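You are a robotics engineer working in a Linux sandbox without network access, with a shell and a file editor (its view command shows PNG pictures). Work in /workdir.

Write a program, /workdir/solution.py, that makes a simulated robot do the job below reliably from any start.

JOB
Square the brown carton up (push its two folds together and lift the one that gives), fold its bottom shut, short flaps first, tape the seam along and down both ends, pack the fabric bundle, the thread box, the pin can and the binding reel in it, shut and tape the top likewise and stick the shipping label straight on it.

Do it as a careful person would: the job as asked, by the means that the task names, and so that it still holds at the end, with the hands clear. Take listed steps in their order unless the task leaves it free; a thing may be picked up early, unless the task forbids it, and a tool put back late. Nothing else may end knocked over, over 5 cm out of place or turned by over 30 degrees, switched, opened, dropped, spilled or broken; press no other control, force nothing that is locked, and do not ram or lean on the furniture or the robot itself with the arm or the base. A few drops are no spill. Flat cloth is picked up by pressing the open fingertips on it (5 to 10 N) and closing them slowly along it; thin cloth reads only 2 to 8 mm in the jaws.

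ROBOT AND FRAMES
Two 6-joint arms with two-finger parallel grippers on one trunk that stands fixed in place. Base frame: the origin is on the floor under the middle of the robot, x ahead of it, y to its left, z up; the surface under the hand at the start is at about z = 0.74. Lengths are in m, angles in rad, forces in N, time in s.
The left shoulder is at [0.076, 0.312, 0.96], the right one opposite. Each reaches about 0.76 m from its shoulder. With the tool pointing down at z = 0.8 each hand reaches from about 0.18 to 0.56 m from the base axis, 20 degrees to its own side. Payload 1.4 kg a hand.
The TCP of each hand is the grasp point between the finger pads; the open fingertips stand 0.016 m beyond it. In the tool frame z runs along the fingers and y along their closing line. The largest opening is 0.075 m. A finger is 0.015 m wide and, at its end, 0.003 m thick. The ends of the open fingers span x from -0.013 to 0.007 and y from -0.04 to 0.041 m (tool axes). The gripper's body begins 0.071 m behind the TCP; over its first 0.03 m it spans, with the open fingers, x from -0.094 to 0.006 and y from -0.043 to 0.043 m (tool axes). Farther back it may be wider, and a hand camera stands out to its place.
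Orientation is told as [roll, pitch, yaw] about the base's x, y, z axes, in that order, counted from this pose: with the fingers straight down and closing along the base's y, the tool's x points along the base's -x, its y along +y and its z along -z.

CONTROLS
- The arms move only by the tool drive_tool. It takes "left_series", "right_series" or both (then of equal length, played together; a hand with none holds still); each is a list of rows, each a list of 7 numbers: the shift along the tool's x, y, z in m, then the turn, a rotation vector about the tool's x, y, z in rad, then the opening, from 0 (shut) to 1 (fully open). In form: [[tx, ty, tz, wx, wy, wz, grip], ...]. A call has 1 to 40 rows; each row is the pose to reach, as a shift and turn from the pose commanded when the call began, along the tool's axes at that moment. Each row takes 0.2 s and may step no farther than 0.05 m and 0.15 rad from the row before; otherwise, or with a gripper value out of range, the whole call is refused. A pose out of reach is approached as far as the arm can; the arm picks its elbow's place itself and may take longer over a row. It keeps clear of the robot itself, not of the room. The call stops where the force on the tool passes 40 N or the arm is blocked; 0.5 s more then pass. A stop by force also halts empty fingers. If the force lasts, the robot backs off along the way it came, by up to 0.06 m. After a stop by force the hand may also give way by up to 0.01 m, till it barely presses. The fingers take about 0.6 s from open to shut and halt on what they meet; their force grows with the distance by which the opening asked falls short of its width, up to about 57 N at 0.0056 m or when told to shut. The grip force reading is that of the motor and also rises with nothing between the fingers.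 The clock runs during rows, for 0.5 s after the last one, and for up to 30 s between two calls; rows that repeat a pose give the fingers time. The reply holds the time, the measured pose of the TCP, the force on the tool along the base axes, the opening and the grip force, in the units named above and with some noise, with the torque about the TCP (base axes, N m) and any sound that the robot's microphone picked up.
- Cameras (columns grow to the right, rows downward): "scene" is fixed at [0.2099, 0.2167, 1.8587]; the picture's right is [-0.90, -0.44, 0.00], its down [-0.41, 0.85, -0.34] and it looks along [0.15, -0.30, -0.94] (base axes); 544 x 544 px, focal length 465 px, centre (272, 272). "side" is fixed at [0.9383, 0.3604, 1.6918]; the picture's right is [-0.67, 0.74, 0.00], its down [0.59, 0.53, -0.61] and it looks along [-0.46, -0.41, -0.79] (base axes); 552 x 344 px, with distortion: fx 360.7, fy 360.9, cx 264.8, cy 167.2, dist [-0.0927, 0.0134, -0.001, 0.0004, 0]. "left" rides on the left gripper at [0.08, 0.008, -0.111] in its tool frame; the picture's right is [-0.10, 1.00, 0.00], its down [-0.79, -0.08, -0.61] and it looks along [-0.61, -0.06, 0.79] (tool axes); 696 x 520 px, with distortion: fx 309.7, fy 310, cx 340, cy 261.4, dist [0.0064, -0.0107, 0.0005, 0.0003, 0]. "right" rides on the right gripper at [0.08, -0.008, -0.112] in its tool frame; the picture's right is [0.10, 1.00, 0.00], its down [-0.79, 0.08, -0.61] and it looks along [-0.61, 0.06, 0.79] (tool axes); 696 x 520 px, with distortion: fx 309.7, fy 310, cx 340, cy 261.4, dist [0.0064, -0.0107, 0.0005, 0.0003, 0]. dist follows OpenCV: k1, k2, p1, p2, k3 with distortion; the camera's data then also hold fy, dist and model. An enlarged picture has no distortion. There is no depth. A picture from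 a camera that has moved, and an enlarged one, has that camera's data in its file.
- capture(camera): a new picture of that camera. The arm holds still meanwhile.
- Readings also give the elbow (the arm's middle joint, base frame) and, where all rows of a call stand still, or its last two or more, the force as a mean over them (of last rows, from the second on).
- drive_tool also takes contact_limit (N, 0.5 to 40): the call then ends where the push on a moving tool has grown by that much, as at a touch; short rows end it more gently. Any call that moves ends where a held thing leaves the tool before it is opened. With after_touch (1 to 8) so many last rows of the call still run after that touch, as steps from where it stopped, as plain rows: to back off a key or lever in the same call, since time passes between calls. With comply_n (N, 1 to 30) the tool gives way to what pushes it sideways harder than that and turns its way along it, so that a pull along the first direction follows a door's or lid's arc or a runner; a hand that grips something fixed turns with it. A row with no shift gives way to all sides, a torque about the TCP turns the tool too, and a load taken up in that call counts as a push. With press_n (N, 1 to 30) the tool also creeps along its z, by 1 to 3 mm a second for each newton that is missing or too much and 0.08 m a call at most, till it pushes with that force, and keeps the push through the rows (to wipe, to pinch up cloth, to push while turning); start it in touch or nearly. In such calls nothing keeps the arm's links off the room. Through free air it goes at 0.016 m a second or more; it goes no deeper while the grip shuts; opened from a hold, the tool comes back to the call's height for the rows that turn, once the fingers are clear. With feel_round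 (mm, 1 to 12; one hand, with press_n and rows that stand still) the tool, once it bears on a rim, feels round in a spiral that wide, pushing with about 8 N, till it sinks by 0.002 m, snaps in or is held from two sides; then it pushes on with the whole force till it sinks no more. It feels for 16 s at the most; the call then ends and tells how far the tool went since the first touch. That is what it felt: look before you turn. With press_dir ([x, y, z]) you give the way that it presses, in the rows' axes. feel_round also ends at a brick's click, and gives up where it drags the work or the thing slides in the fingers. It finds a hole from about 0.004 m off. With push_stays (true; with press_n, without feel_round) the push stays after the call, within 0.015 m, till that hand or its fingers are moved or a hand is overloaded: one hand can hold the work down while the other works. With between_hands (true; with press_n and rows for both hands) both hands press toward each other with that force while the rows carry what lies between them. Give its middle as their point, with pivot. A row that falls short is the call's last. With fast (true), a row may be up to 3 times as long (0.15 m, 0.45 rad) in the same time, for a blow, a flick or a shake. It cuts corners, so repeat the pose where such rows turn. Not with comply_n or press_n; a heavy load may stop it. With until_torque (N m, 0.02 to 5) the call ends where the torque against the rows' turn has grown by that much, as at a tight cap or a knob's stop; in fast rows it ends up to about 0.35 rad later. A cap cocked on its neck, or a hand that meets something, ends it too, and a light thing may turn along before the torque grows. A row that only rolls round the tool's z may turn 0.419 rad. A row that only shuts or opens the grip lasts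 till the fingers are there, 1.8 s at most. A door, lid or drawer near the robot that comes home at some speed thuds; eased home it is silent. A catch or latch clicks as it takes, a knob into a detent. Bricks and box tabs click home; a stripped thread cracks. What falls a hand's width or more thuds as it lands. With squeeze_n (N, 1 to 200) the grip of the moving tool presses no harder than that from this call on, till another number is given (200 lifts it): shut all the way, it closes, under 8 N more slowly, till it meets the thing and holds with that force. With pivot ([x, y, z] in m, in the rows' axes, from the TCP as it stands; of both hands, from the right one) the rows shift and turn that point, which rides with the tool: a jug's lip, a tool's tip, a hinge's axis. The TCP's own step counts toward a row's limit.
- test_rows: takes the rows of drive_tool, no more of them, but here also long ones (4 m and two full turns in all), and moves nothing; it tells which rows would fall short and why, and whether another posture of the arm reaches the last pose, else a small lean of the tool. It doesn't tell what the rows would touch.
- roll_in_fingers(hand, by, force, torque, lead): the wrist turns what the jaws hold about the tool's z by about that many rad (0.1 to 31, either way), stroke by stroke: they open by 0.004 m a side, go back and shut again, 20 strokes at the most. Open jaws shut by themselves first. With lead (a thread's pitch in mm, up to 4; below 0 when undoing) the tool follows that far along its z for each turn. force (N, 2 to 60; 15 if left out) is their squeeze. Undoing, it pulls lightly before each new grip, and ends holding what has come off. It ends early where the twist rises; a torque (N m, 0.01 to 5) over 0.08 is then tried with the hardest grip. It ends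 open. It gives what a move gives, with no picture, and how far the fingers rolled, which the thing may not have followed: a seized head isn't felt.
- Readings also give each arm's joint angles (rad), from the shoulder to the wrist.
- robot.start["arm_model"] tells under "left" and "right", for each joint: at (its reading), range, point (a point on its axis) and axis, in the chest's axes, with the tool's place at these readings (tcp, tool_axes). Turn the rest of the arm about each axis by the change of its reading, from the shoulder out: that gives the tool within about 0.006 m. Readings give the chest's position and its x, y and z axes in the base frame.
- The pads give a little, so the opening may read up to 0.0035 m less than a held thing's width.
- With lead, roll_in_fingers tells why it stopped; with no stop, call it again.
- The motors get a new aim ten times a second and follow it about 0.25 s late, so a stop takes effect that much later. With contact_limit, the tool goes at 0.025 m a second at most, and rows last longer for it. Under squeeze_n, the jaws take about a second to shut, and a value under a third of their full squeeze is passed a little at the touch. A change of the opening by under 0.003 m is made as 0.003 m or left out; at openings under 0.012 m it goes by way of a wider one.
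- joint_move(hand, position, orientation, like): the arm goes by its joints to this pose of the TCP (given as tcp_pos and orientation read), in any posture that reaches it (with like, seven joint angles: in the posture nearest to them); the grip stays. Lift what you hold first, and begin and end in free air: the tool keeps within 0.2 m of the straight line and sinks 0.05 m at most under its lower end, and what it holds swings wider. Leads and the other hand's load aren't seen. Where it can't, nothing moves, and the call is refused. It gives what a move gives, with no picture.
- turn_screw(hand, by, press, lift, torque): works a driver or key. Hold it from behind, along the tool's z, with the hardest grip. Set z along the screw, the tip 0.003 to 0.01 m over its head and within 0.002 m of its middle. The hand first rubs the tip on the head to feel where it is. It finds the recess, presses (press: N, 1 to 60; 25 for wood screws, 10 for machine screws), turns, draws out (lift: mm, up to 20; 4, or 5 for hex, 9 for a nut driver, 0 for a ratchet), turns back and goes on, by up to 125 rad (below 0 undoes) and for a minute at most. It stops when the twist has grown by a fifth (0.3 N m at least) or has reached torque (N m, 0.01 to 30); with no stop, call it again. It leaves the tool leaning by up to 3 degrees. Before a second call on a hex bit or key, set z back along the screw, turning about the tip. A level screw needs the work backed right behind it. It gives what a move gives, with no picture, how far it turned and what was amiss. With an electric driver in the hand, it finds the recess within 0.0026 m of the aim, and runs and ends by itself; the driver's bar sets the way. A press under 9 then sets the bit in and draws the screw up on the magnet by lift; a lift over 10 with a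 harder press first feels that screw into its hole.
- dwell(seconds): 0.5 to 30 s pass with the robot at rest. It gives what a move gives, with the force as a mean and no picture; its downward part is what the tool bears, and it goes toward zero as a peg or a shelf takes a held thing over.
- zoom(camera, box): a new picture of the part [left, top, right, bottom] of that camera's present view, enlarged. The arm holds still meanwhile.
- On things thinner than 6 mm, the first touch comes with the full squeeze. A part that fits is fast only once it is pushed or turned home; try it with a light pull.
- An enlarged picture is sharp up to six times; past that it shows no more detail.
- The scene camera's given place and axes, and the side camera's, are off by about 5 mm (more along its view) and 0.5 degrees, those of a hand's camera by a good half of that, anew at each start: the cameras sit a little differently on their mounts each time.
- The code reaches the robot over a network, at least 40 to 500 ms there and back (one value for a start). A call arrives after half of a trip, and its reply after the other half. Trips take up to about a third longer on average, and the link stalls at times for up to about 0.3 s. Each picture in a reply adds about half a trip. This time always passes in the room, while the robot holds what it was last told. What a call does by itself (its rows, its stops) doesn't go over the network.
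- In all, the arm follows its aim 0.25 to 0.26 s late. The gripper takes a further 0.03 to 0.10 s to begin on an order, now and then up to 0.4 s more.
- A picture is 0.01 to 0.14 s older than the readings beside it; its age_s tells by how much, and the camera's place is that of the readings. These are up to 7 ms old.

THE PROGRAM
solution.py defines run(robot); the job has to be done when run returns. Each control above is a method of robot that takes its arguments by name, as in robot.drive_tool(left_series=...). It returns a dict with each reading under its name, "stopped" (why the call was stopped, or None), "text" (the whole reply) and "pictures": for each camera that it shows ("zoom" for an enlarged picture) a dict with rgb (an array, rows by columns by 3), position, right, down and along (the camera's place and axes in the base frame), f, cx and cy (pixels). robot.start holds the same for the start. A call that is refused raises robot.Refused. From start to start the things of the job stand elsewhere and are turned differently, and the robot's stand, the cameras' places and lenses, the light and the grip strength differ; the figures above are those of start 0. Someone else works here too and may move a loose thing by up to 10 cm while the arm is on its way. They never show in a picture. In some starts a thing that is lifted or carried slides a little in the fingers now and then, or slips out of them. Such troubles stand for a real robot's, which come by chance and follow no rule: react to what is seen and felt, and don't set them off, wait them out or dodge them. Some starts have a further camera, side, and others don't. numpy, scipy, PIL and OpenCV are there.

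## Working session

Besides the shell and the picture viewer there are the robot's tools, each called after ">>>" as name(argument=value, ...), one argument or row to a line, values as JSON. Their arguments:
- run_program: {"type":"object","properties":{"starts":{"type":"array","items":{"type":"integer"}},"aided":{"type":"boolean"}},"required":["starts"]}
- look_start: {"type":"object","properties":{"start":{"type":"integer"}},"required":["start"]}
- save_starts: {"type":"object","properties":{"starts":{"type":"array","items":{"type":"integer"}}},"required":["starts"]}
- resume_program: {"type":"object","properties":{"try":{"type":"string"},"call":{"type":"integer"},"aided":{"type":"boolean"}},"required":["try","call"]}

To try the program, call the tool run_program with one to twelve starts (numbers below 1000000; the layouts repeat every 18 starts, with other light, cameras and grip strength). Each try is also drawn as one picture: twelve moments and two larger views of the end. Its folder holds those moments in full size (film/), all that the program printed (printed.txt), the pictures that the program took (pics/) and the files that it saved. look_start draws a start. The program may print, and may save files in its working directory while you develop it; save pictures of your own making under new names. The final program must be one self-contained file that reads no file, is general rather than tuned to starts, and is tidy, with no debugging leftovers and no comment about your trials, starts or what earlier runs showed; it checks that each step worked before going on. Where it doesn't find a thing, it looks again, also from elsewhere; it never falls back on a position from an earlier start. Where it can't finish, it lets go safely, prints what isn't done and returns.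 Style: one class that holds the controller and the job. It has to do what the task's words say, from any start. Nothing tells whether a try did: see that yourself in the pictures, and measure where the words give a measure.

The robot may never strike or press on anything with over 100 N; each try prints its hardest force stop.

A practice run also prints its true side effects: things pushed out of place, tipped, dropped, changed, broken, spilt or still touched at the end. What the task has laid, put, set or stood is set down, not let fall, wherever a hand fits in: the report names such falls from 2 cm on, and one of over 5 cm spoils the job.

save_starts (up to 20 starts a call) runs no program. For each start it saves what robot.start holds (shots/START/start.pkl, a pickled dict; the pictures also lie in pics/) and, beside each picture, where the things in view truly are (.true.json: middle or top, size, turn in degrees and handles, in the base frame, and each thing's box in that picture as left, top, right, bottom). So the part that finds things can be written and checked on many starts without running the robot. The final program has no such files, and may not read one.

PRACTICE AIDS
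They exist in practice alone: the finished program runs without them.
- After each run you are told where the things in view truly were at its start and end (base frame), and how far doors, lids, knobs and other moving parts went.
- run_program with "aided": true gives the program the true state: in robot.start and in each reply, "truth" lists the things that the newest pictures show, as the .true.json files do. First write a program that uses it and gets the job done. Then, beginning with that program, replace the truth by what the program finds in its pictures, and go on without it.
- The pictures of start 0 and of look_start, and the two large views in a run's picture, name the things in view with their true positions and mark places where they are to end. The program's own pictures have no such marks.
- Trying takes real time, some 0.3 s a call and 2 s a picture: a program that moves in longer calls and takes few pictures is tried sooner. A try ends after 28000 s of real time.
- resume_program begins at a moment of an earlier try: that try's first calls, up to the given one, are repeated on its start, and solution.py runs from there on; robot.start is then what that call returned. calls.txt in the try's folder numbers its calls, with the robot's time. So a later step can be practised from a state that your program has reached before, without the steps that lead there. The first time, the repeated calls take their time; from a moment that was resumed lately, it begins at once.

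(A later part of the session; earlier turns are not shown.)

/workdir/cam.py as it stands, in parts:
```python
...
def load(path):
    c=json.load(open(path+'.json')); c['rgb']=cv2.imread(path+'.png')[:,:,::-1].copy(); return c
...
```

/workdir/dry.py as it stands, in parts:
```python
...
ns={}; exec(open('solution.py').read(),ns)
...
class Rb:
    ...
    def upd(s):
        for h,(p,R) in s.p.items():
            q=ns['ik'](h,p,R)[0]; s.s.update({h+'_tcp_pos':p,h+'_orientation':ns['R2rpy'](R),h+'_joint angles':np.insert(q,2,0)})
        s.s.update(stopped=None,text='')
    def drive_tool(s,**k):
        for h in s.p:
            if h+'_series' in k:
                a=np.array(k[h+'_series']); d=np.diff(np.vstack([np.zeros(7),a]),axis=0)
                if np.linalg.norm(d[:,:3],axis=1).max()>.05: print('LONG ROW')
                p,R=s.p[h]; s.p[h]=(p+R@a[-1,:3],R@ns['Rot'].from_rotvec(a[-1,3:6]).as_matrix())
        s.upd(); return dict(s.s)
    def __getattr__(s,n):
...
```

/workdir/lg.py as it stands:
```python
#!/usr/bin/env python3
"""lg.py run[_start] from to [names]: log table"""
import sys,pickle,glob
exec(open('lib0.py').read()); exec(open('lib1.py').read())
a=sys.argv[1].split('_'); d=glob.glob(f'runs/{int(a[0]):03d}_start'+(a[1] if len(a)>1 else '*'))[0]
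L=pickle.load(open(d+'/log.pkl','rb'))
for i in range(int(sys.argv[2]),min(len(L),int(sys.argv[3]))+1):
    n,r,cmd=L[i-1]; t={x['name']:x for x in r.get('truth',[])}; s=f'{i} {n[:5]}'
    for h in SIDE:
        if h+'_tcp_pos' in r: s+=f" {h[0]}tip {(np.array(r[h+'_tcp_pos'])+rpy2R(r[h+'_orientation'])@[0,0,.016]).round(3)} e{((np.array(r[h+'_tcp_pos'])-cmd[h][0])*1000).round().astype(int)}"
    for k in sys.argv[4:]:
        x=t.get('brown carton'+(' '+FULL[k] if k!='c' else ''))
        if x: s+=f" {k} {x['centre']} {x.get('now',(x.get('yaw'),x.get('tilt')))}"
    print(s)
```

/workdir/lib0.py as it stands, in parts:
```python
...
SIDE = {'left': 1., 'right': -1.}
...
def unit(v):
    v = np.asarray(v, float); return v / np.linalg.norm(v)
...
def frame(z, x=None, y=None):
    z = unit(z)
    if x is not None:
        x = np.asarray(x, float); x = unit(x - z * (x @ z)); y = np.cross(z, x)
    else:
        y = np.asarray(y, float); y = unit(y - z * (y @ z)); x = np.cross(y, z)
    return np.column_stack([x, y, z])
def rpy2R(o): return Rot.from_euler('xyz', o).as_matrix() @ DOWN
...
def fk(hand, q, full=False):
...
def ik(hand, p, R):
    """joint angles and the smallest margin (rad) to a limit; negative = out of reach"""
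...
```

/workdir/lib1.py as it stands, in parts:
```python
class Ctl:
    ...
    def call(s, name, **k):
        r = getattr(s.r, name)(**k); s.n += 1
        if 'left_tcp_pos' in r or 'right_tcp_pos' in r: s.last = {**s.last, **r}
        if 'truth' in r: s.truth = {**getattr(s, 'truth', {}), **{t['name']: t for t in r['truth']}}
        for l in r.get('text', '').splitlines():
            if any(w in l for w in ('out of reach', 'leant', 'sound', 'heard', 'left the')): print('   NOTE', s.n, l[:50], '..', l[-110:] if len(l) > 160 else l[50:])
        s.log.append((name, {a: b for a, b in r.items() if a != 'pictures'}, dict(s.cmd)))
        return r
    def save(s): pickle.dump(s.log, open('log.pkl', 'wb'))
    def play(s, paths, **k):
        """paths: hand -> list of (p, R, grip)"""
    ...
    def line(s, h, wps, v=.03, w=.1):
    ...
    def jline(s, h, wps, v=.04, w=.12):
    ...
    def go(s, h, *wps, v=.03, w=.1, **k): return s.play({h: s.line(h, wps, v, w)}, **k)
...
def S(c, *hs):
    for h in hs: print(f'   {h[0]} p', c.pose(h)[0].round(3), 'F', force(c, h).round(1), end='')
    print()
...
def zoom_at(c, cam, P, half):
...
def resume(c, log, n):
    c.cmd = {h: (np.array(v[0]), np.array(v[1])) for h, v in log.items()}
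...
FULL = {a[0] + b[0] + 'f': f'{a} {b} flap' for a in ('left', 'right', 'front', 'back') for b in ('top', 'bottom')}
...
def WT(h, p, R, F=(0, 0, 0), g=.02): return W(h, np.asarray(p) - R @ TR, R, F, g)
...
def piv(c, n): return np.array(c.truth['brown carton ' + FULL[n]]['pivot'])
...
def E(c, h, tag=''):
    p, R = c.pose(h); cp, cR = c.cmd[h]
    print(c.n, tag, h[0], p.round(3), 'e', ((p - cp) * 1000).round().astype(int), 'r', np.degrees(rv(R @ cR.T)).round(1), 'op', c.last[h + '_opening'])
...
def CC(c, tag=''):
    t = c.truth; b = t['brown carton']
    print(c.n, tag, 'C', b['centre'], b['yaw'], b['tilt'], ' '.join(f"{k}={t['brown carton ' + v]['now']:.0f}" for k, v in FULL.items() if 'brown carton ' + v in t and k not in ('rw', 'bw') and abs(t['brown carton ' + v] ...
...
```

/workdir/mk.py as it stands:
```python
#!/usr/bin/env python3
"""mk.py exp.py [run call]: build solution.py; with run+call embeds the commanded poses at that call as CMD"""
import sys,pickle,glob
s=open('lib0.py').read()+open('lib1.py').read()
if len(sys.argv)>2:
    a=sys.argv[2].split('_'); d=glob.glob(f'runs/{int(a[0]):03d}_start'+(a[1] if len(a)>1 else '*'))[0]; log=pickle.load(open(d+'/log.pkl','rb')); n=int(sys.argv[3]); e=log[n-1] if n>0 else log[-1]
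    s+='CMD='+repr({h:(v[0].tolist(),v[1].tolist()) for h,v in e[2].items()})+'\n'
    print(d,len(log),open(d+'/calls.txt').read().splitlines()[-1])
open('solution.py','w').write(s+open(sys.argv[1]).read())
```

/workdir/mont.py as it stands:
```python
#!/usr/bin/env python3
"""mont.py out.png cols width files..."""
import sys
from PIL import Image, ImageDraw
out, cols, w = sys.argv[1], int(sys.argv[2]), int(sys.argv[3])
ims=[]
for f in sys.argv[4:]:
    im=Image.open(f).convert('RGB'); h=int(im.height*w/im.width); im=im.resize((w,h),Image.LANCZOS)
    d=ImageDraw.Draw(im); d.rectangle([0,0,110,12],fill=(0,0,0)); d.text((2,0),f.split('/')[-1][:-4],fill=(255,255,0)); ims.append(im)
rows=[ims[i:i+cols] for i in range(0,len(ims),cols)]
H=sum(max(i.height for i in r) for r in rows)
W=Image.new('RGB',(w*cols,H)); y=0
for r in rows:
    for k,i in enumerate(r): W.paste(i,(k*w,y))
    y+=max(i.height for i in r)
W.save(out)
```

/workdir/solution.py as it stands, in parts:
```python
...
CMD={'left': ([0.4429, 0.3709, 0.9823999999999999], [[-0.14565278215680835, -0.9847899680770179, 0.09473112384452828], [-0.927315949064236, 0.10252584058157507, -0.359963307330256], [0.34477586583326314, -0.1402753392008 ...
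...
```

```bash
cd /workdir
cat > e13.py <<'E'
def run(robot):
    c = Ctl(robot); resume(c,CMD,0); c.grip={'left':0,'right':0}; c.call('capture',camera='scene')
    c.play({k:c.line(k,[(c.cmd[k][0]+[.01,0,.02],),(c.cmd[k][0]+[.025,0,.02],),(c.cmd[k][0]+[.025,0,.003],)],v=.01) for k in SIDE}); CC(c)
    c.play({k:c.line(k,[(None,None,.5)]) for k in SIDE}); CC(c,'open')
    H={'left':piv(c,'lbf'),'right':piv(c,'rbf')}; print(H, piv(c,'fbf'), piv(c,'bbf'))
    def RF(k,t): return frame([.25,-SIDE[k]*np.tan(np.radians(t)),-1],x=-X)
    def arc(k,a,r=.055,off=.006):
        a=np.radians(a); u=np.array([0,-SIDE[k]*np.sin(a),np.cos(a)]); n=np.array([0,SIDE[k]*np.cos(a),np.sin(a)])
        return H[k]+[-.02,0,0]+u*r+n*off,n
    c.play({k:c.line(k,[(c.cmd[k][0]+[0,0,.065],RF(k,10)),WT(k,arc(k,0,.1,.04)[0],RF(k,30)),WT(k,arc(k,0,.055,.025)[0],RF(k,30))]) for k in SIDE}); CC(c,'out')
    def to(aa,t,fk=1):
        c.play({k:c.line(k,[WT(k,arc(k,a)[0],RF(k,t),-arc(k,a)[1]*fk*min(a,55)/57*.27/.055) for a in aa],v=.01) for k in SIDE}); CC(c,aa[-1]); S(c,'left','right')
    to((0,15,30,45),30); to((60,75,90),30); to((75,60,45,30),30,0); to((45,60,75,90,105,120),25); to((105,90,75,60),30,0)
    c.save()
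E
python3 mk.py e13.py 35 12 && python3 dry.py 5 35
```

```text
runs/035_start5 14 44 91.0 s drive_tool
dry ok
```

>>> resume_program(
  try="035_start5",
  call=42,
  aided=true,
)

```text
start 5: the program ran to its end; ended at 108 s after 9 calls; force stops 0; side effects: wr carton left bottom is still touched; wr carton right bottom is still touched; picture: runs/036_start5/film.png
truly, at the start (base frame, m): brown carton middle [0.499, 0.164, 0.742], turned -90.0 degrees; fabric bundle middle [0.415, 0.359, 0.756], turned 75.0 degrees; brown carton inside top [0.462, 0.164, 0.821], turned -90.0 degrees; thread box middle [0.518, 0.42, 0.755], turned -93.0 degrees; pin can middle [0.438, -0.167, 0.753], turned -144.0 degrees; binding reel middle [0.44, -0.312, 0.757], turned 58.0 degrees; shipping label middle [0.635, 0.4, 0.815], turned -76.0 degrees
truly, at the end (base frame, m): brown carton middle [0.382, 0.004, 0.862], turned -85.0 degrees; fabric bundle middle [0.415, 0.359, 0.756], turned 75.0 degrees; brown carton inside top [0.461, 0.011, 0.9], turned -85.0 degrees; thread box middle [0.518, 0.42, 0.755], turned -93.0 degrees; pin can middle [0.436, -0.169, 0.753], turned -144.0 degrees; binding reel middle [0.44, -0.312, 0.757], turned 58.0 degrees; shipping label middle [0.635, 0.4, 0.815], turned -76.0 degrees; brown carton left bottom flap middle [0.454, 0.074, 0.918], turned to 65.9 degrees (shut 90.0, open 0.0); brown carton right bottom flap middle [0.469, -0.06, 0.92], turned to 62.7 degrees (shut 90.0, open 0.0); brown carton front bottom flap middle [0.381, 0.004, 0.946], turned to -1.5 degrees (shut 90.0, open 0.0); brown carton left wall middle [0.453, 0.11, 0.862], turned to 87.5 degrees (shut 90.0, open 0.0); brown carton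 right wall middle [0.471, -0.096, 0.862], turned to 87.5 degrees (shut 90.0, open 0.0); brown carton back bottom flap middle [0.543, 0.011, 0.946], turned to -1.8 degrees (shut 90.0, open 0.0); brown carton back wall middle [0.541, 0.011, 0.862], turned to 92.5 degrees (shut 90.0, open 0.0); brown carton left top flap middle [0.453, 0.111, 0.783], turned to -1.2 degrees (shut 90.0, open 0.0); brown carton right top flap middle [0.47, -0.096, 0.783], turned to -0.9 degrees (shut 90.0, open 0.0)
truly, parts that move: brown carton back bottom flap turns from 90 (shut) to 0 (open) degrees: -2 at the start, -2.9 to 4.5 on the way, -1.8 at the end; brown carton right bottom flap turns from 90 (shut) to 0 (open) degrees: 1.1 at the start, -4.2 to 110 on the way, 62.7 at the end; brown carton back wall turns from 90 (shut) to 0 (open) degrees: 141.3 at the start, 45 to 144.5 on the way, 92.5 at the end; brown carton right wall turns from 90 (shut) to 0 (open) degrees: 38.7 at the start, 35.5 to 135 on the way, 87.5 at the end; brown carton front bottom flap turns from 90 (shut) to 0 (open) degrees: 1 at the start, -4.5 to 1 on the way, -1.5 at the end; brown carton left bottom flap turns from 90 (shut) to 0 (open) degrees: 0.1 at the start, -0.7 to 118.4 on the way, 65.9 at the end; brown carton back top flap turns from 90 (shut) to 0 (open) degrees: -0 at the start, -0 to 0.2 on the way, 0.2 at the end; brown carton left wall turns from 90 (shut) to 0 (open) degrees: 38.7 at the start, 35.5 to 135 on the way, 87.5 at the end
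2  C [0.378, 0.004, 0.872] -86.0 87 rbf=3 lw=88
3 open C [0.381, 0.005, 0.862] -84.0 90 lw=85
{'left': array([0.451, 0.11 , 0.902]), 'right': array([ 0.471, -0.096,  0.902])} [0.381 0.005 0.906] [0.541 0.009 0.906]
4 out C [0.381, 0.003, 0.862] -84.0 90 lw=85
5 45 C [0.38, 0.008, 0.862] -84.0 90 lbf=33 rbf=33 fbf=-2 bbf=-2 lw=83
   l p [0.422 0.093 0.961] F [ 1.1 -6.  -6. ]   r p [ 0.445 -0.077  0.962] F [ 0.9  5.7 -5.9]
6 90 C [0.385, 0.004, 0.862] -85.0 90 lbf=72 rbf=72 fbf=-3 bbf=-3 lw=87
   l p [0.431 0.07  0.933] F [ 1.2 -4.2 -9.9]   r p [ 0.448 -0.056  0.929] F [ 0.8  2.8 -7.3]
7 30 C [0.382, 0.003, 0.862] -85.0 90 lbf=36 rbf=39 bbf=-2 lw=87
   l p [0.427 0.094 0.958] F [-0.6  1.9  3.9]   r p [ 0.446 -0.079  0.958] F [-0.6 -2.2  3.5]
8 120 C [0.382, 0.003, 0.862] -85.0 90 lbf=118 rbf=110 bbf=-2 lw=88
   l p [0.429 0.072 0.897] F [ 0.2  0.4 -4.9]   r p [ 0.445 -0.057  0.894] F [ 0.1 -1.8 -2.9]
9 60 C [0.382, 0.004, 0.862] -85.0 90 lbf=66 rbf=63 bbf=-2 lw=88
   l p [0.426 0.073 0.941] F [-0.4  1.   1.3]   r p [ 0.447 -0.058  0.941] F [-0.4 -1.2  1.7]
```

```bash
cd /workdir && cat >> lib1.py <<'E'
def flap(c, n):
    t = c.truth['brown carton ' + FULL[n]]; H = np.array(t['pivot']); m = np.cross(t['axis'], Z)
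    return H, unit(m * [1, 1, 0])
def farc(Hm, a, r=.055, off=.006, u=0):
    H, m = Hm; a = np.radians(a); n = -np.cos(a) * m + np.sin(a) * Z
    return H + (np.sin(a) * m + np.cos(a) * Z) * r + n * off + u * np.cross(Z, m), n
E
cat > e14.py <<'E'
def run(robot):
    c = Ctl(robot); resume(c,CMD,0); c.grip={'left':.5,'right':.5}; c.call('capture',camera='scene')
    H={'left':flap(c,'lbf'),'right':flap(c,'rbf')}; print(H)
    def RF(k,t): return frame([.25,-SIDE[k]*np.tan(np.radians(t)),-1],x=-X)
    def to(aa,t,f):
        c.play({k:c.line(k,[WT(k,farc(H[k],a,u=-.02*SIDE[k])[0],RF(k,t),-farc(H[k],a)[1]*f) for a in aa],v=.01) for k in SIDE}); CC(c,aa[-1]); S(c,'left','right')
    to((75,90,105,120),20,4); to((135,145),8,4); to((120,90,60),20,0)
    c.play({k:c.line(k,[(c.cmd[k][0]+[0,.05*SIDE[k],.08],)]) for k in SIDE}); CC(c,'free'); c.call('dwell',seconds=5); CC(c)
    H={'left':flap(c,'fbf'),'right':flap(c,'bbf')}
    if H['left'][0][0]<.3: return
    R={'left':frame([1,-.6,-1],x=-X),'right':frame([.25,.7,-1],x=-X)}
    c.play({k:c.line(k,[WT(k,farc(H[k],0,.11,.03)[0]+[0,.04*SIDE[k],0],R[k]),WT(k,farc(H[k],0,.058,.025)[0],R[k])]) for k in SIDE}); CC(c,'out')
    def to(aa,bb,f):
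        c.play({k:c.line(k,[WT(k,farc(H[k],a,.058)[0],R[k],-farc(H[k],a)[1]*f*min(1,a/25)) for a in v],v=.01) for k,v in (('left',aa),('right',bb))}); CC(c,(aa[-1],bb[-1])); S(c,'left','right')
    to((0,15,30),(0,15,30),7); to((45,60),(45,60),7)
    zoom_at(c,'side',[.46,0,.92],.2)
    c.save()
E
python3 mk.py e14.py 36 0 && python3 dry.py 5 36
```

```text
runs/036_start5 9 51 107.7 s drive_tool
   WARN ff right [0.3108 1.0589 0.2402 1.4179 1.0775 0.4831] [0.3108 1.0589 0.2402 1.4179 1.0775 0.4831]
   WARN ff right [0.3818 1.1494 0.2402 1.2942 1.1079 0.5555] [0.3818 1.1494 0.2402 1.2942 1.1079 0.5555]
   WARN ff right [0.3921 1.1354 0.2402 1.3036 1.1124 0.5657] [0.3921 1.1354 0.2402 1.3036 1.1124 0.5657]
   WARN ff right [0.4008 1.1243 0.2402 1.3108 1.1163 0.5744] [0.4139 1.1307 0.2488 1.3975 1.0918 0.5703]
   WARN unreachable right -0.001
dry ok
```

```bash
cd /workdir && sed -i 's/frame(\[.25,.7,-1\],x=-X)/frame([.5,.7,-1],x=-X)/' e14.py && python3 mk.py e14.py 36 0 && python3 dry.py 5 36
```

```text
runs/036_start5 9 51 107.7 s drive_tool
   WARN ff right [0.3339 1.0312 0.2402 1.2583 1.1841 0.5814] [0.3339 1.0312 0.2402 1.2583 1.1841 0.5814]
dry ok
```

>>> resume_program(
  try="036_start5",
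  call=51,
  aided=true,
)

```text
start 5: the program ran to its end; ended at 131 s after 11 calls; force stops 0; side effects: wr carton front bottom is still touched; wr carton back bottom is still touched; picture: runs/037_start5/film.png
truly, at the start (base frame, m): brown carton middle [0.499, 0.164, 0.742], turned -90.0 degrees; fabric bundle middle [0.415, 0.359, 0.756], turned 75.0 degrees; brown carton inside top [0.462, 0.164, 0.821], turned -90.0 degrees; thread box middle [0.518, 0.42, 0.755], turned -93.0 degrees; pin can middle [0.438, -0.167, 0.753], turned -144.0 degrees; binding reel middle [0.44, -0.312, 0.757], turned 58.0 degrees; shipping label middle [0.635, 0.4, 0.815], turned -76.0 degrees
truly, at the end (base frame, m): brown carton middle [0.384, 0.01, 0.862], turned -98.0 degrees; fabric bundle middle [0.415, 0.359, 0.756], turned 75.0 degrees; brown carton inside top [0.463, -0.001, 0.9], turned -98.0 degrees; thread box middle [0.518, 0.42, 0.755], turned -93.0 degrees; pin can middle [0.436, -0.169, 0.753], turned -144.0 degrees; binding reel middle [0.44, -0.312, 0.757], turned 58.0 degrees; shipping label middle [0.635, 0.4, 0.815], turned -76.0 degrees; brown carton front bottom flap middle [0.389, 0.009, 0.945], turned to 6.1 degrees (shut 90.0, open 0.0); brown carton back bottom flap middle [0.537, -0.009, 0.945], turned to 8.5 degrees (shut 90.0, open 0.0); brown carton left bottom flap middle [0.473, 0.064, 0.912], turned to 75.0 degrees (shut 90.0, open 0.0); brown carton right bottom flap middle [0.454, -0.066, 0.916], turned to 69.0 degrees (shut 90.0, open 0.0); brown carton back wall middle [0.543, -0.01, 0.862], turned to 89.6 degrees (shut 90.0, open 0.0); brown carton left wall middle [0.477, 0.102, 0.862], turned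 to 90.4 degrees (shut 90.0, open 0.0); brown carton front top flap middle [0.382, 0.01, 0.779], turned to -3.9 degrees (shut 90.0, open 0.0); brown carton right wall middle [0.45, -0.103, 0.862], turned to 90.4 degrees (shut 90.0, open 0.0); brown carton left top flap middle [0.477, 0.103, 0.783], turned to -1.2 degrees (shut 90.0, open 0.0)
truly, parts that move: brown carton left bottom flap turns from 90 (shut) to 0 (open) degrees: 0.9 at the start, -0.5 to 140 on the way, 75 at the end; brown carton right bottom flap turns from 90 (shut) to 0 (open) degrees: 1.6 at the start, 1 to 128.4 on the way, 69 at the end; brown carton left wall turns from 90 (shut) to 0 (open) degrees: 89.7 at the start, 83.1 to 90.4 on the way, 90.4 at the end; brown carton right wall turns from 90 (shut) to 0 (open) degrees: 89.7 at the start, 83 to 90.4 on the way, 90.4 at the end; brown carton front bottom flap turns from 90 (shut) to 0 (open) degrees: -1.5 at the start, -2.8 to 6.1 on the way, 6.1 at the end; brown carton back bottom flap turns from 90 (shut) to 0 (open) degrees: -0.1 at the start, -2.9 to 8.5 on the way, 8.5 at the end; brown carton back wall turns from 90 (shut) to 0 (open) degrees: 90.3 at the start, 89.6 to 97 on the way, 89.6 at the end; brown carton left top flap turns from 90 (shut) to 0 (open) degrees: -1.2 at the start, -1.2 to -1.2 on the way, -1.2 at the end
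{'left': (array([0.453, 0.11 , 0.902]), array([ 0.04  , -0.9992,  0.    ])), 'right': (array([ 0.47 , -0.096,  0.902]), array([-0.04  ,  0.9992,  0.    ]))}
2 120 C [0.381, 0.004, 0.862] -85.0 90 lbf=118 rbf=108 bbf=-2 lw=88
   l p [0.429 0.069 0.896] F [ 0.7  0.4 -2.8]   r p [ 0.444 -0.056  0.896] F [ 0.1 -1.1 -3.2]
3 145 C [0.381, 0.004, 0.862] -85.0 90 lbf=140 rbf=128 bbf=-2 lw=88
   l p [0.428 0.078 0.881] F [ 1.   2.2 -4.9]   r p [ 0.445 -0.063  0.88 ] F [ 0.4 -2.8 -3.5]
4 60 C [0.381, 0.004, 0.862] -85.0 90 lbf=75 rbf=69 bbf=-2 lw=88
   l p [0.429 0.067 0.94 ] F [-0.3  1.8  3.8]   r p [ 0.443 -0.056  0.939] F [-0.4 -1.2  3. ]
5 free C [0.381, 0.004, 0.862] -85.0 90 lbf=75 rbf=69 bbf=-2 lw=88
6  C [0.381, 0.004, 0.862] -85.0 90 lbf=75 rbf=69 bbf=-2 lw=88
   WARN ff right [0.3339 1.0312 0.2402 1.2583 1.1841 0.5814] [0.3339 1.0312 0.2402 1.2583 1.1841 0.5814]
7 out C [0.381, 0.004, 0.862] -85.0 90 lbf=75 rbf=69 bbf=-2 lw=88
8 (30, 30) C [0.376, 0.011, 0.862] -95.0 89 lbf=75 rbf=69 ftf=2 fbf=6 bbf=8 lw=90
   l p [0.367 0.027 0.934] F [7.  1.1 1.3]   r p [ 0.533 -0.013  0.972] F [-8.1  2.3 -5.3]
9 (60, 60) C [0.384, 0.01, 0.862] -98.0 90 lbf=75 rbf=69 ftf=-4 fbf=6 bbf=8 lw=90
   l p [0.376 0.028 0.927] F [ 9.  -2.7 -5.5]   r p [ 0.542 -0.02   0.968] F [-11.9   1.2  -5.2]
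```

```bash
cd /workdir && python3 mont.py v/a.png 1 700 $(ls runs/037_start5/pics/*zoom.png | tail -1)
```

```text
(no output)
```

View /workdir/v/a.png

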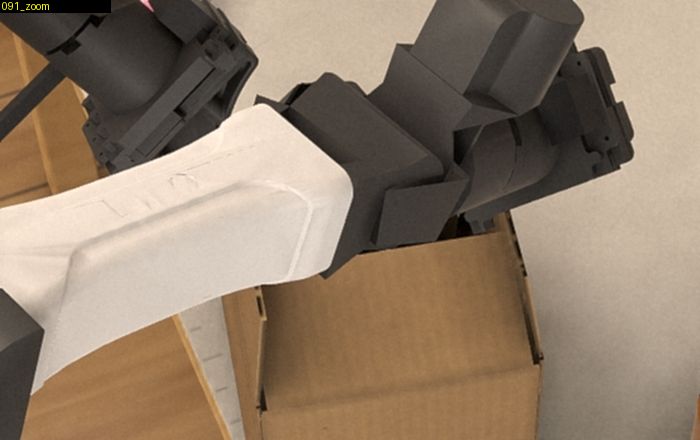

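```bash
cd /workdir
cat > e15.py <<'E'
def run(robot):
    c = Ctl(robot); resume(c,CMD,0); c.grip={'left':.02,'right':.02}; c.call('capture',camera='scene')
    a,b=flap(c,'lbf'),flap(c,'rbf'); C=(a[0]+b[0])/2; s=unit(b[0]-a[0]); F=flap(c,'fbf'); B=flap(c,'bbf'); m=F[1]
    if C[2]<.85: return
    RA=frame(m*.25-Z,y=-s); pa=C+m*.02; RB=frame([1,.7,-.8],x=-X)
    c.play({'left':c.jline('left',[WT('left',pa+[0,0,.11],RA,g=1),WT('left',pa+[0,0,.04],RA,g=1)]),'right':c.jline('right',[WT('right',farc(F,0,.11,.06,-.08)[0],RB),WT('right',farc(F,0,.058,.03,-.04)[0],RB)])}); CC(c,'out')
    c.go('left',WT('left',pa+[0,0,-.008],RA,[0,0,-4],1),v=.01); CC(c,'hold'); S(c,'left')
    def to(k,H,R,aa,f,u,d=4):
        c.go(k,*[WT(k,farc(H,a,.058,u=u)[0],R,-farc(H,a)[1]*f*min(1,a/25)-Z*d*(a>0)*np.cos(np.radians(a))) for a in aa],v=.01); CC(c,aa[-1]); S(c,'left','right')
    to('right',F,RB,(0,15,30),7,-.04); to('right',F,RB,(45,),7,-.04)
    c.go('left',WT('left',pa+[0.0,0,.08],RA,g=1),WT('left',pa+[0,.08,.12],frame(m*.5-Z,y=-s),g=.02)); CC(c,'off')
    to('right',F,RB,(60,75,90),9,-.04)
    zoom_at(c,'side',[.46,0,.92],.2)
    c.save()
E
python3 mk.py e15.py 37 6 && python3 dry.py 5 37
```

```text
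runs/037_start5 11 62 130.5 s zoom
   WARN ff left [0.6228 0.9979 0.2402 1.6866 1.6857 0.4793] [0.6228 0.9979 0.2402 1.6866 1.6857 0.4793]
   WARN ff left [0.6228 1.107  0.2402 1.5776 1.6857 0.4793] [0.6228 1.107  0.2402 1.5776 1.6857 0.4793]
   WARN unreachable left -0.152 [0.6228 0.9979 0.2402 1.6866 1.6857 0.4793]
   WARN unreachable left -0.043 [0.6228 1.107  0.2402 1.5776 1.6857 0.4793]
   WARN ff left [0.6228 1.1895 0.2402 1.4951 1.6857 0.4793] [0.6228 1.2142 0.2526 1.5006 1.6861 0.4793]
   WARN ff left [0.6228 1.043  0.2402 1.6416 1.6857 0.4793] [0.6228 1.043  0.2402 1.6416 1.6857 0.4793]
   WARN unreachable left -0.107
dry ok
```

```bash
cd /workdir && cat > geo.py <<'E'
def hand_spheres(op):
    S = []
    for sg in (1, -1):
        for x, z, r in ((0, .012, .004), (-.004, -.004, .007), (-.008, -.02, .011), (-.028, -.02, .008), (-.008, -.048, .015), (-.035, -.045, .014), (-.06, -.052, .013), (-.082, -.058, .011)):
            S.append((x, sg * (op / 2 + r * .8), z, r))
    for x in (-.005, -.031, -.057, -.083):
        for y in (-.032, 0, .032): S.append((x, y, -.075, .014))
    for z in (-.105, -.135, -.166, -.2): S.append((-.044, 0, z, .033))
    S += [(0, 0, -.118, .007), (.025, 0, -.118, .007), (.05, 0, -.118, .007), (.075, 0, -.118, .007), (.092, 0, -.12, .016)]
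    return np.array(S)
def arm_spheres(h, p, R, op=.01):
    S = hand_spheres(op); q = ik(h, np.asarray(p), R)[0]; sh, el, w4, w = fk(h, q, True)[2]
    A = [(*(el + (w4 - el) * t), .033) for t in np.linspace(0, 1, 7)] + [(*(w4 + w) / 2, .035)]
    return np.vstack([np.column_stack([p + S[:, :3] @ R.T, S[:, 3]]), A])
def gap(A, B):
    D = np.linalg.norm(A[:, None, :3] - B[None, :, :3], axis=2) - A[:, None, 3] - B[None, :, 3]
    i = np.unravel_index(D.argmin(), D.shape); return round(float(D[i]), 3), int(i[0]), int(i[1])
E
cat > t.py <<'E'
exec(open('lib0.py').read());exec(open('lib1.py').read());exec(open('geo.py').read())
import glob
for run in (19,27,28,36,37):
    L=pickle.load(open(glob.glob(f'runs/{run:03d}*')[0]+'/log.pkl','rb')); o=[]
    for n,r,cmd in L:
        if 'left_tcp_pos' in r:
            g=gap(*[arm_spheres(h,np.array(r[h+'_tcp_pos']),rpy2R(r[h+'_orientation']),r[h+'_opening']) for h in SIDE])
            g2=gap(*[arm_spheres(h,*cmd[h],r[h+'_opening']) for h in SIDE])
            if min(g[0],g2[0])<.06: o.append((g,g2[0],'other arm' in r['text']))
    print(run,o)
E
python3 t.py; sed -i 's/RA=frame(m\*.25-Z,y=-s)/RA=frame(m*.3+s*.27-Z,x=-m)/; s/pa+\[0,0,.11\]/pa+[0,.03,.09]/; s/frame(m\*.5-Z,y=-s)/frame(m*.5+s*.3-Z,x=-m)/' e15.py; python3 - <<'E'
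s=open('/workdir/mk.py').read().replace("open('lib1.py').read()","open('lib1.py').read()+open('geo.py').read()"); open('/workdir/mk.py','w').write(s)
s=open('/workdir/dry.py').read().replace("        s.upd(); return dict(s.s)","""        g=ns['gap'](*[ns['arm_spheres'](h,*s.p[h],.075*k.get(h+'_series',[[.3]])[-1][-1]) for h in s.p]); s.k=s.__dict__.get('k',0)+1
        if g[0]<.04: print('gap',s.k,g)
        s.upd(); return dict(s.s)"""); open('/workdir/dry.py','w').write(s)
E
python3 mk.py e15.py 37 6 && python3 dry.py 5 37
```

```text
19 [((0.012, 44, 36), 0.031, True), ((0.014, 44, 36), 0.017, False), ((0.01, 44, 36), 0.11, True), ((0.011, 44, 36), 0.057, True), ((0.011, 44, 36), 0.142, True), ((0.012, 44, 36), 0.063, True), ((0.012, 44, 36), 0.15, True), ((0.016, 44, 36), 0.068, False), ((-0.001, 28, 36), 0.058, True), ((-0.001, 28, 36), 0.147, True), ((-0.001, 28, 36), 0.147, False), ((-0.001, 28, 36), 0.072, True), ((-0.001, 28, 36), 0.126, True), ((-0.001, 28, 36), 0.126, False), ((-0.001, 28, 36), 0.062, True), ((-0.001, 28, 36), 0.088, True), ((-0.001, 28, 36), 0.088, False), ((-0.017, 28, 36), 0.058, True), ((-0.017, 28, 36), 0.016, False), ((-0.017, 28, 36), 0.016, False), ((-0.017, 28, 36), 0.016, False), ((-0.017, 28, 36), 0.016, False)]
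27 [((0.024, 36, 27), 0.015, False), ((0.038, 36, 27), 0.038, False), ((0.057, 11, 18), 0.055, False), ((0.055, 15, 21), 0.058, False), ((0.06, 11, 18), 0.056, False), ((0.054, 8, 2), 0.062, False), ((0.059, 11, 18), 0.056, False), ((0.04, 8, 2), 0.065, False), ((0.056, 14, 21), 0.056, False), ((0.058, 8, 0), 0.067, False)]
28 [((0.013, 25, 29), 0.012, False), ((0.012, 15, 24), 0.01, False), ((0.012, 15, 24), 0.008, False), ((0.012, 15, 24), 0.009, False), ((0.012, 15, 24), 0.009, False), ((0.012, 15, 24), 0.006, False), ((0.009, 15, 21), 0.012, True)]
36 []
37 [((0.063, 22, 36), 0.045, False), ((0.059, 19, 36), 0.042, False)]
runs/037_start5 11 62 130.5 s zoom
   WARN ff left [0.5418 1.0225 0.2402 1.5133 1.4522 0.4708] [0.5418 1.0225 0.2402 1.5133 1.4522 0.4708]
dry ok
```

>>> resume_program(
  try="037_start5",
  call=57,
  aided=true,
)

```text
start 5: the program ran to its end; ended at 136 s after 9 calls; force stops 0; side effects: none; picture: runs/038_start5/film.png
truly, at the start (base frame, m): brown carton middle [0.499, 0.164, 0.742], turned -90.0 degrees; fabric bundle middle [0.415, 0.359, 0.756], turned 75.0 degrees; brown carton inside top [0.462, 0.164, 0.821], turned -90.0 degrees; thread box middle [0.518, 0.42, 0.755], turned -93.0 degrees; pin can middle [0.438, -0.167, 0.753], turned -144.0 degrees; binding reel middle [0.44, -0.312, 0.757], turned 58.0 degrees; shipping label middle [0.635, 0.4, 0.815], turned -76.0 degrees
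truly, at the end (base frame, m): brown carton middle [0.408, -0.005, 0.862], turned -76.0 degrees; fabric bundle middle [0.415, 0.359, 0.756], turned 75.0 degrees; brown carton inside top [0.485, 0.015, 0.9], turned -76.0 degrees; thread box middle [0.518, 0.42, 0.755], turned -93.0 degrees; pin can middle [0.436, -0.169, 0.753], turned -144.0 degrees; binding reel middle [0.44, -0.312, 0.757], turned 58.0 degrees; shipping label middle [0.635, 0.4, 0.815], turned -76.0 degrees; brown carton front bottom flap middle [0.409, -0.005, 0.946], turned to 1.4 degrees (shut 90.0, open 0.0); brown carton front top flap middle [0.408, -0.005, 0.779], turned to 0.2 degrees (shut 90.0, open 0.0); brown carton right bottom flap middle [0.504, -0.052, 0.917], turned to 68.5 degrees (shut 90.0, open 0.0); brown carton left bottom flap middle [0.469, 0.073, 0.904], turned to 86.7 degrees (shut 90.0, open 0.0); brown carton right wall middle [0.512, -0.088, 0.862], turned to 87.6 degrees (shut 90.0, open 0.0); brown carton back bottom flap middle [0.565, 0.029, 0.946], turned to -1.8 degrees (shut 90.0, open 0.0); brown carton right top flap middle [0.512, -0.089, 0.783], turned to -0.9 degrees (shut 90.0, open 0.0); brown carton left wall middle [0.46, 0.112, 0.862], turned to 87.6 degrees (shut 90.0, open 0.0); brown carton back wall middle [0.564, 0.029, 0.862], turned to 92.4 degrees (shut 90.0, open 0.0)
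truly, parts that move: brown carton left bottom flap turns from 90 (shut) to 0 (open) degrees: 65.9 at the start, 65.9 to 140 on the way, 86.7 at the end; brown carton right bottom flap turns from 90 (shut) to 0 (open) degrees: 62.7 at the start, 62.7 to 128.4 on the way, 68.5 at the end; brown carton front bottom flap turns from 90 (shut) to 0 (open) degrees: -1.5 at the start, -1.5 to 2.1 on the way, 1.4 at the end; brown carton left wall turns from 90 (shut) to 0 (open) degrees: 87.5 at the start, 87.5 to 87.6 on the way, 87.6 at the end; brown carton right wall turns from 90 (shut) to 0 (open) degrees: 87.5 at the start, 87.5 to 87.6 on the way, 87.6 at the end; brown carton back bottom flap turns from 90 (shut) to 0 (open) degrees: -1.8 at the start, -3.4 to -1.8 on the way, -1.8 at the end; brown carton back wall turns from 90 (shut) to 0 (open) degrees: 92.5 at the start, 92.4 to 92.5 on the way, 92.4 at the end; brown carton left top flap turns from 90 (shut) to 0 (open) degrees: -1.2 at the start, -1.2 to -1.2 on the way, -1.2 at the end
2 out C [0.381, 0.004, 0.862] -85.0 90 lbf=75 rbf=69 bbf=-2 lw=88
3 hold C [0.387, 0.005, 0.864] -85.0 90 lbf=100 rbf=83 btf=4 bbf=-3 lw=88
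   l p [0.482 0.017 0.918] F [-0.4 -1.5 -5.2]
4 30 C [0.39, 0.001, 0.863] -84.0 90 lbf=101 rbf=84 fbf=2 btf=4 bbf=-3 lw=88
   l p [0.482 0.016 0.917] F [-0.7 -1.1 -4.9]   r p [ 0.388 -0.063  0.931] F [ 0.3 -1.3  1.1]
5 45 C [0.393, -0.002, 0.863] -82.0 90 lbf=101 rbf=83 fbf=2 btf=4 bbf=-3 lw=88
   l p [0.483 0.016 0.917] F [-0.8 -1.  -4.9]   r p [ 0.391 -0.065  0.91 ] F [-0.9 -2.2  3.4]
6 off C [0.397, -0.003, 0.862] -80.0 90 lbf=87 rbf=68 btf=4 bbf=-2 lw=88
7 90 C [0.408, -0.005, 0.862] -76.0 90 lbf=87 rbf=68 btf=4 bbf=-2 lw=88
   l p [0.475 0.089 1.03 ] F [-0.5  1.   2.6]   r p [ 0.394 -0.065  0.86 ] F [-0.6  0.   0.5]
```

```bash
cd /workdir; python3 mont.py v/a.png 1 600 $(ls runs/038_start5/pics/*zoom.png | tail -1)
```

```text
(no output)
```

View /workdir/v/a.png

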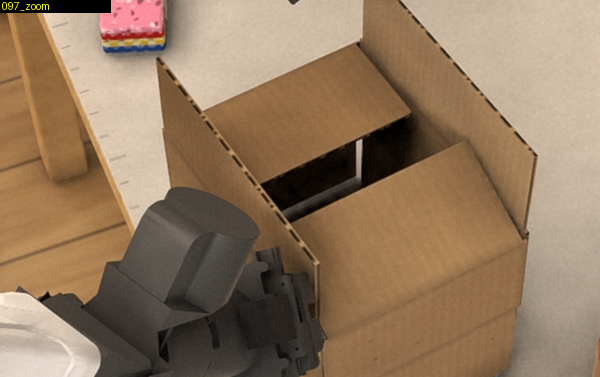

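```bash
cd /workdir && sed -i 's/u,d=4/u,d=0/; s/m\*.3+s\*.27-Z/m*.4+s*.12-Z/; s/pa+\[0,0,-.008\]/pa+[0,0,-.016]/; s/pa=C+m\*.02/pa=C+m*.03/' e15.py && python3 mk.py e15.py 37 6 && python3 dry.py 5 37
```

```text
runs/037_start5 11 62 130.5 s zoom
   WARN ff left [0.5459 0.9874 0.2402 1.5212 1.6184 0.4287] [0.5459 0.9874 0.2402 1.5212 1.6184 0.4287]
gap 2 (0.026, 36, 0)
gap 3 (0.035, 16, 0)
   WARN ff left [0.5976 1.0204 0.2402 1.491  1.6381 0.4766] [0.5976 1.0204 0.2402 1.491  1.6381 0.4766]
dry ok
```

>>> resume_program(
  try="037_start5",
  call=57,
  aided=true,
)

```text
start 5: the program ran to its end; ended at 137 s after 9 calls; force stops 0; side effects: none; picture: runs/039_start5/film.png
truly, at the start (base frame, m): brown carton middle [0.499, 0.164, 0.742], turned -90.0 degrees; fabric bundle middle [0.415, 0.359, 0.756], turned 75.0 degrees; brown carton inside top [0.462, 0.164, 0.821], turned -90.0 degrees; thread box middle [0.518, 0.42, 0.755], turned -93.0 degrees; pin can middle [0.438, -0.167, 0.753], turned -144.0 degrees; binding reel middle [0.44, -0.312, 0.757], turned 58.0 degrees; shipping label middle [0.635, 0.4, 0.815], turned -76.0 degrees
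truly, at the end (base frame, m): brown carton middle [0.409, -0.006, 0.862], turned -75.0 degrees; fabric bundle middle [0.415, 0.359, 0.756], turned 75.0 degrees; brown carton inside top [0.486, 0.015, 0.9], turned -75.0 degrees; thread box middle [0.518, 0.42, 0.755], turned -93.0 degrees; pin can middle [0.436, -0.169, 0.753], turned -144.0 degrees; binding reel middle [0.44, -0.312, 0.757], turned 58.0 degrees; shipping label middle [0.635, 0.4, 0.815], turned -76.0 degrees; brown carton front bottom flap middle [0.41, -0.006, 0.946], turned to 1.3 degrees (shut 90.0, open 0.0); brown carton front top flap middle [0.41, -0.006, 0.779], turned to 0.5 degrees (shut 90.0, open 0.0); brown carton right bottom flap middle [0.506, -0.052, 0.917], turned to 68.5 degrees (shut 90.0, open 0.0); brown carton left bottom flap middle [0.469, 0.073, 0.905], turned to 85.3 degrees (shut 90.0, open 0.0); brown carton right wall middle [0.514, -0.088, 0.862], turned to 87.6 degrees (shut 90.0, open 0.0); brown carton back bottom flap middle [0.566, 0.029, 0.946], turned to -1.7 degrees (shut 90.0, open 0.0); brown carton right top flap middle [0.514, -0.089, 0.783], turned to -0.9 degrees (shut 90.0, open 0.0); brown carton left wall middle [0.46, 0.111, 0.862], turned to 87.6 degrees (shut 90.0, open 0.0); brown carton back wall middle [0.565, 0.029, 0.862], turned to 92.4 degrees (shut 90.0, open 0.0)
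truly, parts that move: brown carton left bottom flap turns from 90 (shut) to 0 (open) degrees: 75 at the start, 75 to 107.9 on the way, 85.3 at the end; brown carton right bottom flap turns from 90 (shut) to 0 (open) degrees: 68.6 at the start, 68.5 to 100 on the way, 68.5 at the end; brown carton front bottom flap turns from 90 (shut) to 0 (open) degrees: -1.2 at the start, -1.2 to 5.2 on the way, 1.3 at the end; brown carton left wall turns from 90 (shut) to 0 (open) degrees: 87.5 at the start, 87.5 to 87.6 on the way, 87.6 at the end; brown carton right wall turns from 90 (shut) to 0 (open) degrees: 87.5 at the start, 87.5 to 87.6 on the way, 87.6 at the end; brown carton back bottom flap turns from 90 (shut) to 0 (open) degrees: -1.8 at the start, -1.8 to -1.7 on the way, -1.7 at the end; brown carton back wall turns from 90 (shut) to 0 (open) degrees: 92.5 at the start, 92.4 to 92.5 on the way, 92.4 at the end; brown carton left top flap turns from 90 (shut) to 0 (open) degrees: -1.2 at the start, -1.2 to -1.2 on the way, -1.2 at the end
2 out C [0.381, 0.004, 0.862] -85.0 90 lbf=75 rbf=69 bbf=-2 lw=88
3 hold C [0.384, 0.004, 0.862] -85.0 90 lbf=105 rbf=97 btf=3 bbf=-2 lw=88
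   l p [0.486 0.014 0.907] F [ 0.4 -0.9 -5.6]
4 30 C [0.392, 0.004, 0.871] -85.0 93 lbf=108 rbf=99 fbf=5 btf=3 bbf=-2 lw=88
   l p [0.49  0.013 0.907] F [-0.5 -0.7 -5.2]   r p [ 0.398 -0.054  0.955] F [ 1.1 -0.8  0.9]
5 45 C [0.402, -0.004, 0.862] -78.0 90 lbf=108 rbf=100 fbf=3 btf=2 bbf=-2 lw=88
   l p [0.49  0.013 0.903] F [-1.2 -0.2 -4.2]   r p [ 0.403 -0.056  0.932] F [ 0.1 -1.5  1.6]
   WARN ff left [0.5905 1.0091 0.2402 1.5242 1.7169 0.6758] [0.5905 1.0091 0.2402 1.5242 1.7169 0.6758]
6 off C [0.403, -0.003, 0.862] -77.0 90 lbf=87 rbf=69 fbf=2 btf=2 bbf=-2 lw=88
7 90 C [0.409, -0.006, 0.862] -75.0 90 lbf=85 rbf=68 btf=2 bbf=-2 lw=88
   l p [0.484 0.089 1.03 ] F [-1.2  1.1  3.8]   r p [ 0.394 -0.065  0.862] F [ 0.   0.3 -0.4]
```

```bash
cd /workdir && python3 lg.py 39 2 7 | cut -c1-120; python3 - <<'E'
import pickle
L=pickle.load(open('/workdir/runs/039_start5/log.pkl','rb'))
for t in L[0][1]['truth']:
    if 'bottom' in t['name']: print(t['name'],t['axis'],t['pivot'])
for i in (3,4,6): print(L[i][1]['right_ft_force'],L[i][1]['left_ft_force'])
E
```

```text
2 drive ltip [0.489 0.011 0.947] e[-1  1  5] rtip [ 0.357 -0.04   0.968] e[ 3 -1  4]
3 drive ltip [0.492 0.013 0.892] e[10 -4 24] rtip [ 0.357 -0.04   0.968] e[ 3 -1  4]
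4 drive ltip [0.496 0.012 0.892] e[15 -5 24] rtip [ 0.41  -0.047  0.945] e[-14   1  -8]
5 drive ltip [0.497 0.012 0.889] e[15 -5 20] rtip [ 0.414 -0.05   0.922] e[-12   1  -8]
6 drive ltip [0.491 0.086 1.016] e[ 1 -5 -5] rtip [ 0.415 -0.05   0.922] e[-10   0  -8]
7 drive ltip [0.491 0.086 1.016] e[ 1 -5 -6] rtip [ 0.402 -0.059  0.85 ] e[1 0 4]
brown carton left bottom flap [1.0, 0.04, 0.0] [0.452, 0.111, 0.902]
brown carton right bottom flap [-1.0, -0.04, 0.0] [0.469, -0.095, 0.902]
brown carton front bottom flap [-0.09, 1.0, 0.0] [0.381, 0.004, 0.906]
brown carton back bottom flap [0.09, -1.0, 0.0] [0.541, 0.011, 0.906]
[-3.1, 0.6, -0.7] [3.4, -2.5, 5.1]
[-7.0, -2.4, -1.4] [0.9, -0.7, 3.5]
[-1.0, 0.6, -1.0] [6.0, -2.7, 3.5]
```

```bash
cd /workdir
cat > e16.py <<'E'
def run(robot):
    c = Ctl(robot); resume(c,CMD,0); c.grip={'left':.02,'right':.02}; c.call('capture',camera='scene')
    a,b=flap(c,'lbf'),flap(c,'rbf'); C=(a[0]+b[0])/2; e=unit(a[0]-b[0]); F=flap(c,'fbf'); B=flap(c,'bbf'); m=F[1]
    RA=frame(m*.3+e*.12-Z,x=-m); pa=C-m*.015
    def PB(be,back=0,g=None,t=.7):
        u=np.sin(np.radians(be))*B[1]+np.cos(np.radians(be))*Z; R=frame(-u*np.cos(t)-e*np.sin(t),x=e)
        return B[0]+u*.058+e*.075-R[:,2]*back,R,g
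    def p0(back,g): return PB(0,back)[0],PB(15)[1],g
    c.play({'right':c.jline('right',[WT('right',pa+[0,-.03,.09],RA,g=1),WT('right',pa+[0,0,.04],RA,g=1)]),'left':c.jline('left',[p0(.06,.6)])}); CC(c,'out')
    c.go('right',WT('right',pa+[0,0,-.016],RA,[0,0,-4],1),v=.01); CC(c,'hold')
    c.go('left',p0(0,.6),v=.015); c.go('left',PB(15,0,0)); CC(c,'pinch'); c.go('left',PB(25),PB(35),v=.01); CC(c,35); E(c,'left')
    RB=frame([1,.7,-1.2],x=-X)
    c.go('right',WT('right',pa+[0,-.01,.08],RA,g=1),WT('right',pa+[-.03,-.08,.12],RB,g=.02),WT('right',farc(F,0,.11,.04,-.05)[0],RB),WT('right',farc(F,0,.058,.03,-.03)[0],RB)); CC(c,'off')
    for aa in ((0,15,30),(45,60),(75,90)):
        c.go('right',*[WT('right',farc(F,a+12*min(1,a/30),.058,u=-.03)[0],RB) for a in aa],v=.01); CC(c,aa[-1]); E(c,'right'); E(c,'left')
    zoom_at(c,'side',[.46,0,.92],.2)
    c.save()
E
python3 mk.py e16.py 37 6 && python3 dry.py 5 37
```

```text
runs/037_start5 11 62 130.5 s zoom
gap 3 (0.031, 11, 27)
gap 4 (0.033, 11, 27)
gap 5 (0.027, 15, 29)
dry ok
```

>>> resume_program(
  try="037_start5",
  call=57,
  aided=true,
)

```text
start 5: the program ran to its end; ended at 139 s after 12 calls; force stops 0; side effects: wr carton back bottom is still touched; wr carton front bottom is still touched; picture: runs/040_start5/film.png
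truly, at the start (base frame, m): brown carton middle [0.499, 0.164, 0.742], turned -90.0 degrees; fabric bundle middle [0.415, 0.359, 0.756], turned 75.0 degrees; brown carton inside top [0.462, 0.164, 0.821], turned -90.0 degrees; thread box middle [0.518, 0.42, 0.755], turned -93.0 degrees; pin can middle [0.438, -0.167, 0.753], turned -144.0 degrees; binding reel middle [0.44, -0.312, 0.757], turned 58.0 degrees; shipping label middle [0.635, 0.4, 0.815], turned -76.0 degrees
truly, at the end (base frame, m): brown carton middle [0.387, 0.003, 0.862], turned -84.0 degrees; fabric bundle middle [0.415, 0.359, 0.756], turned 75.0 degrees; brown carton inside top [0.466, 0.011, 0.901], turned -84.0 degrees; thread box middle [0.518, 0.42, 0.755], turned -93.0 degrees; pin can middle [0.436, -0.169, 0.753], turned -144.0 degrees; binding reel middle [0.44, -0.312, 0.757], turned 58.0 degrees; shipping label middle [0.635, 0.4, 0.815], turned -76.0 degrees; brown carton left bottom flap middle [0.458, 0.073, 0.913], turned to 74.9 degrees (shut 90.0, open 0.0); brown carton right bottom flap middle [0.474, -0.055, 0.905], turned to 87.3 degrees (shut 90.0, open 0.0); brown carton front bottom flap middle [0.385, 0.003, 0.946], turned to -1.5 degrees (shut 90.0, open 0.0); brown carton left wall middle [0.455, 0.111, 0.863], turned to 87.9 degrees (shut 90.0, open 0.0); brown carton back bottom flap middle [0.535, 0.013, 0.945], turned to 15.8 degrees (shut 90.0, open 0.0); brown carton back wall middle [0.546, 0.015, 0.864], turned to 92.1 degrees (shut 90.0, open 0.0); brown carton right wall middle [0.478, -0.094, 0.863], turned to 87.9 degrees (shut 90.0, open 0.0); brown carton front top flap middle [0.388, 0.003, 0.779], turned to 0.7 degrees (shut 90.0, open 0.0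); brown carton left top flap middle [0.456, 0.112, 0.784], turned to -1.2 degrees (shut 90.0, open 0.0)
truly, parts that move: brown carton left bottom flap turns from 90 (shut) to 0 (open) degrees: 75 at the start, 74.9 to 98 on the way, 74.9 at the end; brown carton right bottom flap turns from 90 (shut) to 0 (open) degrees: 68.6 at the start, 68.6 to 105.3 on the way, 87.3 at the end; brown carton front bottom flap turns from 90 (shut) to 0 (open) degrees: -1.2 at the start, -1.5 to -1 on the way, -1.5 at the end; brown carton left wall turns from 90 (shut) to 0 (open) degrees: 87.5 at the start, 87.5 to 87.9 on the way, 87.9 at the end; brown carton right wall turns from 90 (shut) to 0 (open) degrees: 87.5 at the start, 87.5 to 87.9 on the way, 87.9 at the end; brown carton back bottom flap turns from 90 (shut) to 0 (open) degrees: -1.8 at the start, -1.8 to 15.8 on the way, 15.8 at the end; brown carton back wall turns from 90 (shut) to 0 (open) degrees: 92.5 at the start, 92.1 to 92.5 on the way, 92.1 at the end; brown carton left top flap turns from 90 (shut) to 0 (open) degrees: -1.2 at the start, -1.2 to -1.2 on the way, -1.2 at the end
2 out C [0.381, 0.004, 0.862] -85.0 90 lbf=75 rbf=69 bbf=-2 lw=88
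3 hold C [0.381, 0.004, 0.862] -85.0 90 lbf=96 rbf=104 bbf=-2 lw=88
   NOTE 4 left hand out of reach, approached as far as the a .. rm can: row 4 (row 4: the arm would meet the other arm; short by 0.011 m and 0.0 rad)
5 pinch C [0.387, 0.004, 0.862] -84.0 90 lbf=98 rbf=105 bbf=14 lw=88
   NOTE 6 left hand out of reach, approached as far as the a .. rm can: row 1 (row 1: the arm would meet the other arm; short by 0.003 m and 0.052 rad)
6 35 C [0.387, 0.004, 0.863] -84.0 90 lbf=98 rbf=105 bbf=16 lw=88
6  l [0.517 0.1   0.979] e [16 17 25] r [-1.8 18.3  0. ] op 0.0028
   NOTE 7 right hand out of reach, approached as far as the  .. arm can: row 1 (row 1: the arm would meet the other arm; short by 0.024 m and 0.017 rad)
7 off C [0.387, 0.004, 0.863] -84.0 90 lbf=98 rbf=105 bbf=16 lw=88
   NOTE 8 right hand out of reach, approached as far as the  .. arm can: row 1 (row 1: the arm would meet the other arm; short by 0.008 m and 0.0 rad)
8 30 C [0.387, 0.003, 0.863] -84.0 90 lbf=75 rbf=88 bbf=16 lw=88
8  r [0.44  0.002 0.9  ] e [ 31  32 -65] r [-24.3  17.7  11.4] op 0.0019
8  l [0.517 0.1   0.979] e [16 17 25] r [-1.7 18.4  0.1] op 0.0028
9 60 C [0.387, 0.003, 0.862] -84.0 90 lbf=75 rbf=87 bbf=16 lw=88
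9  r [ 0.444 -0.004  0.875] e [ 17  24 -66] r [-24.9  18.6  11.2] op 0.0019
9  l [0.517 0.1   0.978] e [16 17 25] r [-1.7 18.5  0.1] op 0.0028
10 90 C [0.387, 0.003, 0.862] -84.0 90 lbf=75 rbf=87 bbf=16 lw=88
10  r [0.451 0.004 0.876] e [ 19  32 -35] r [-20.8  14.6  11.6] op 0.0019
10  l [0.517 0.1   0.978] e [16 17 25] r [-1.7 18.5  0.1] op 0.0028
```

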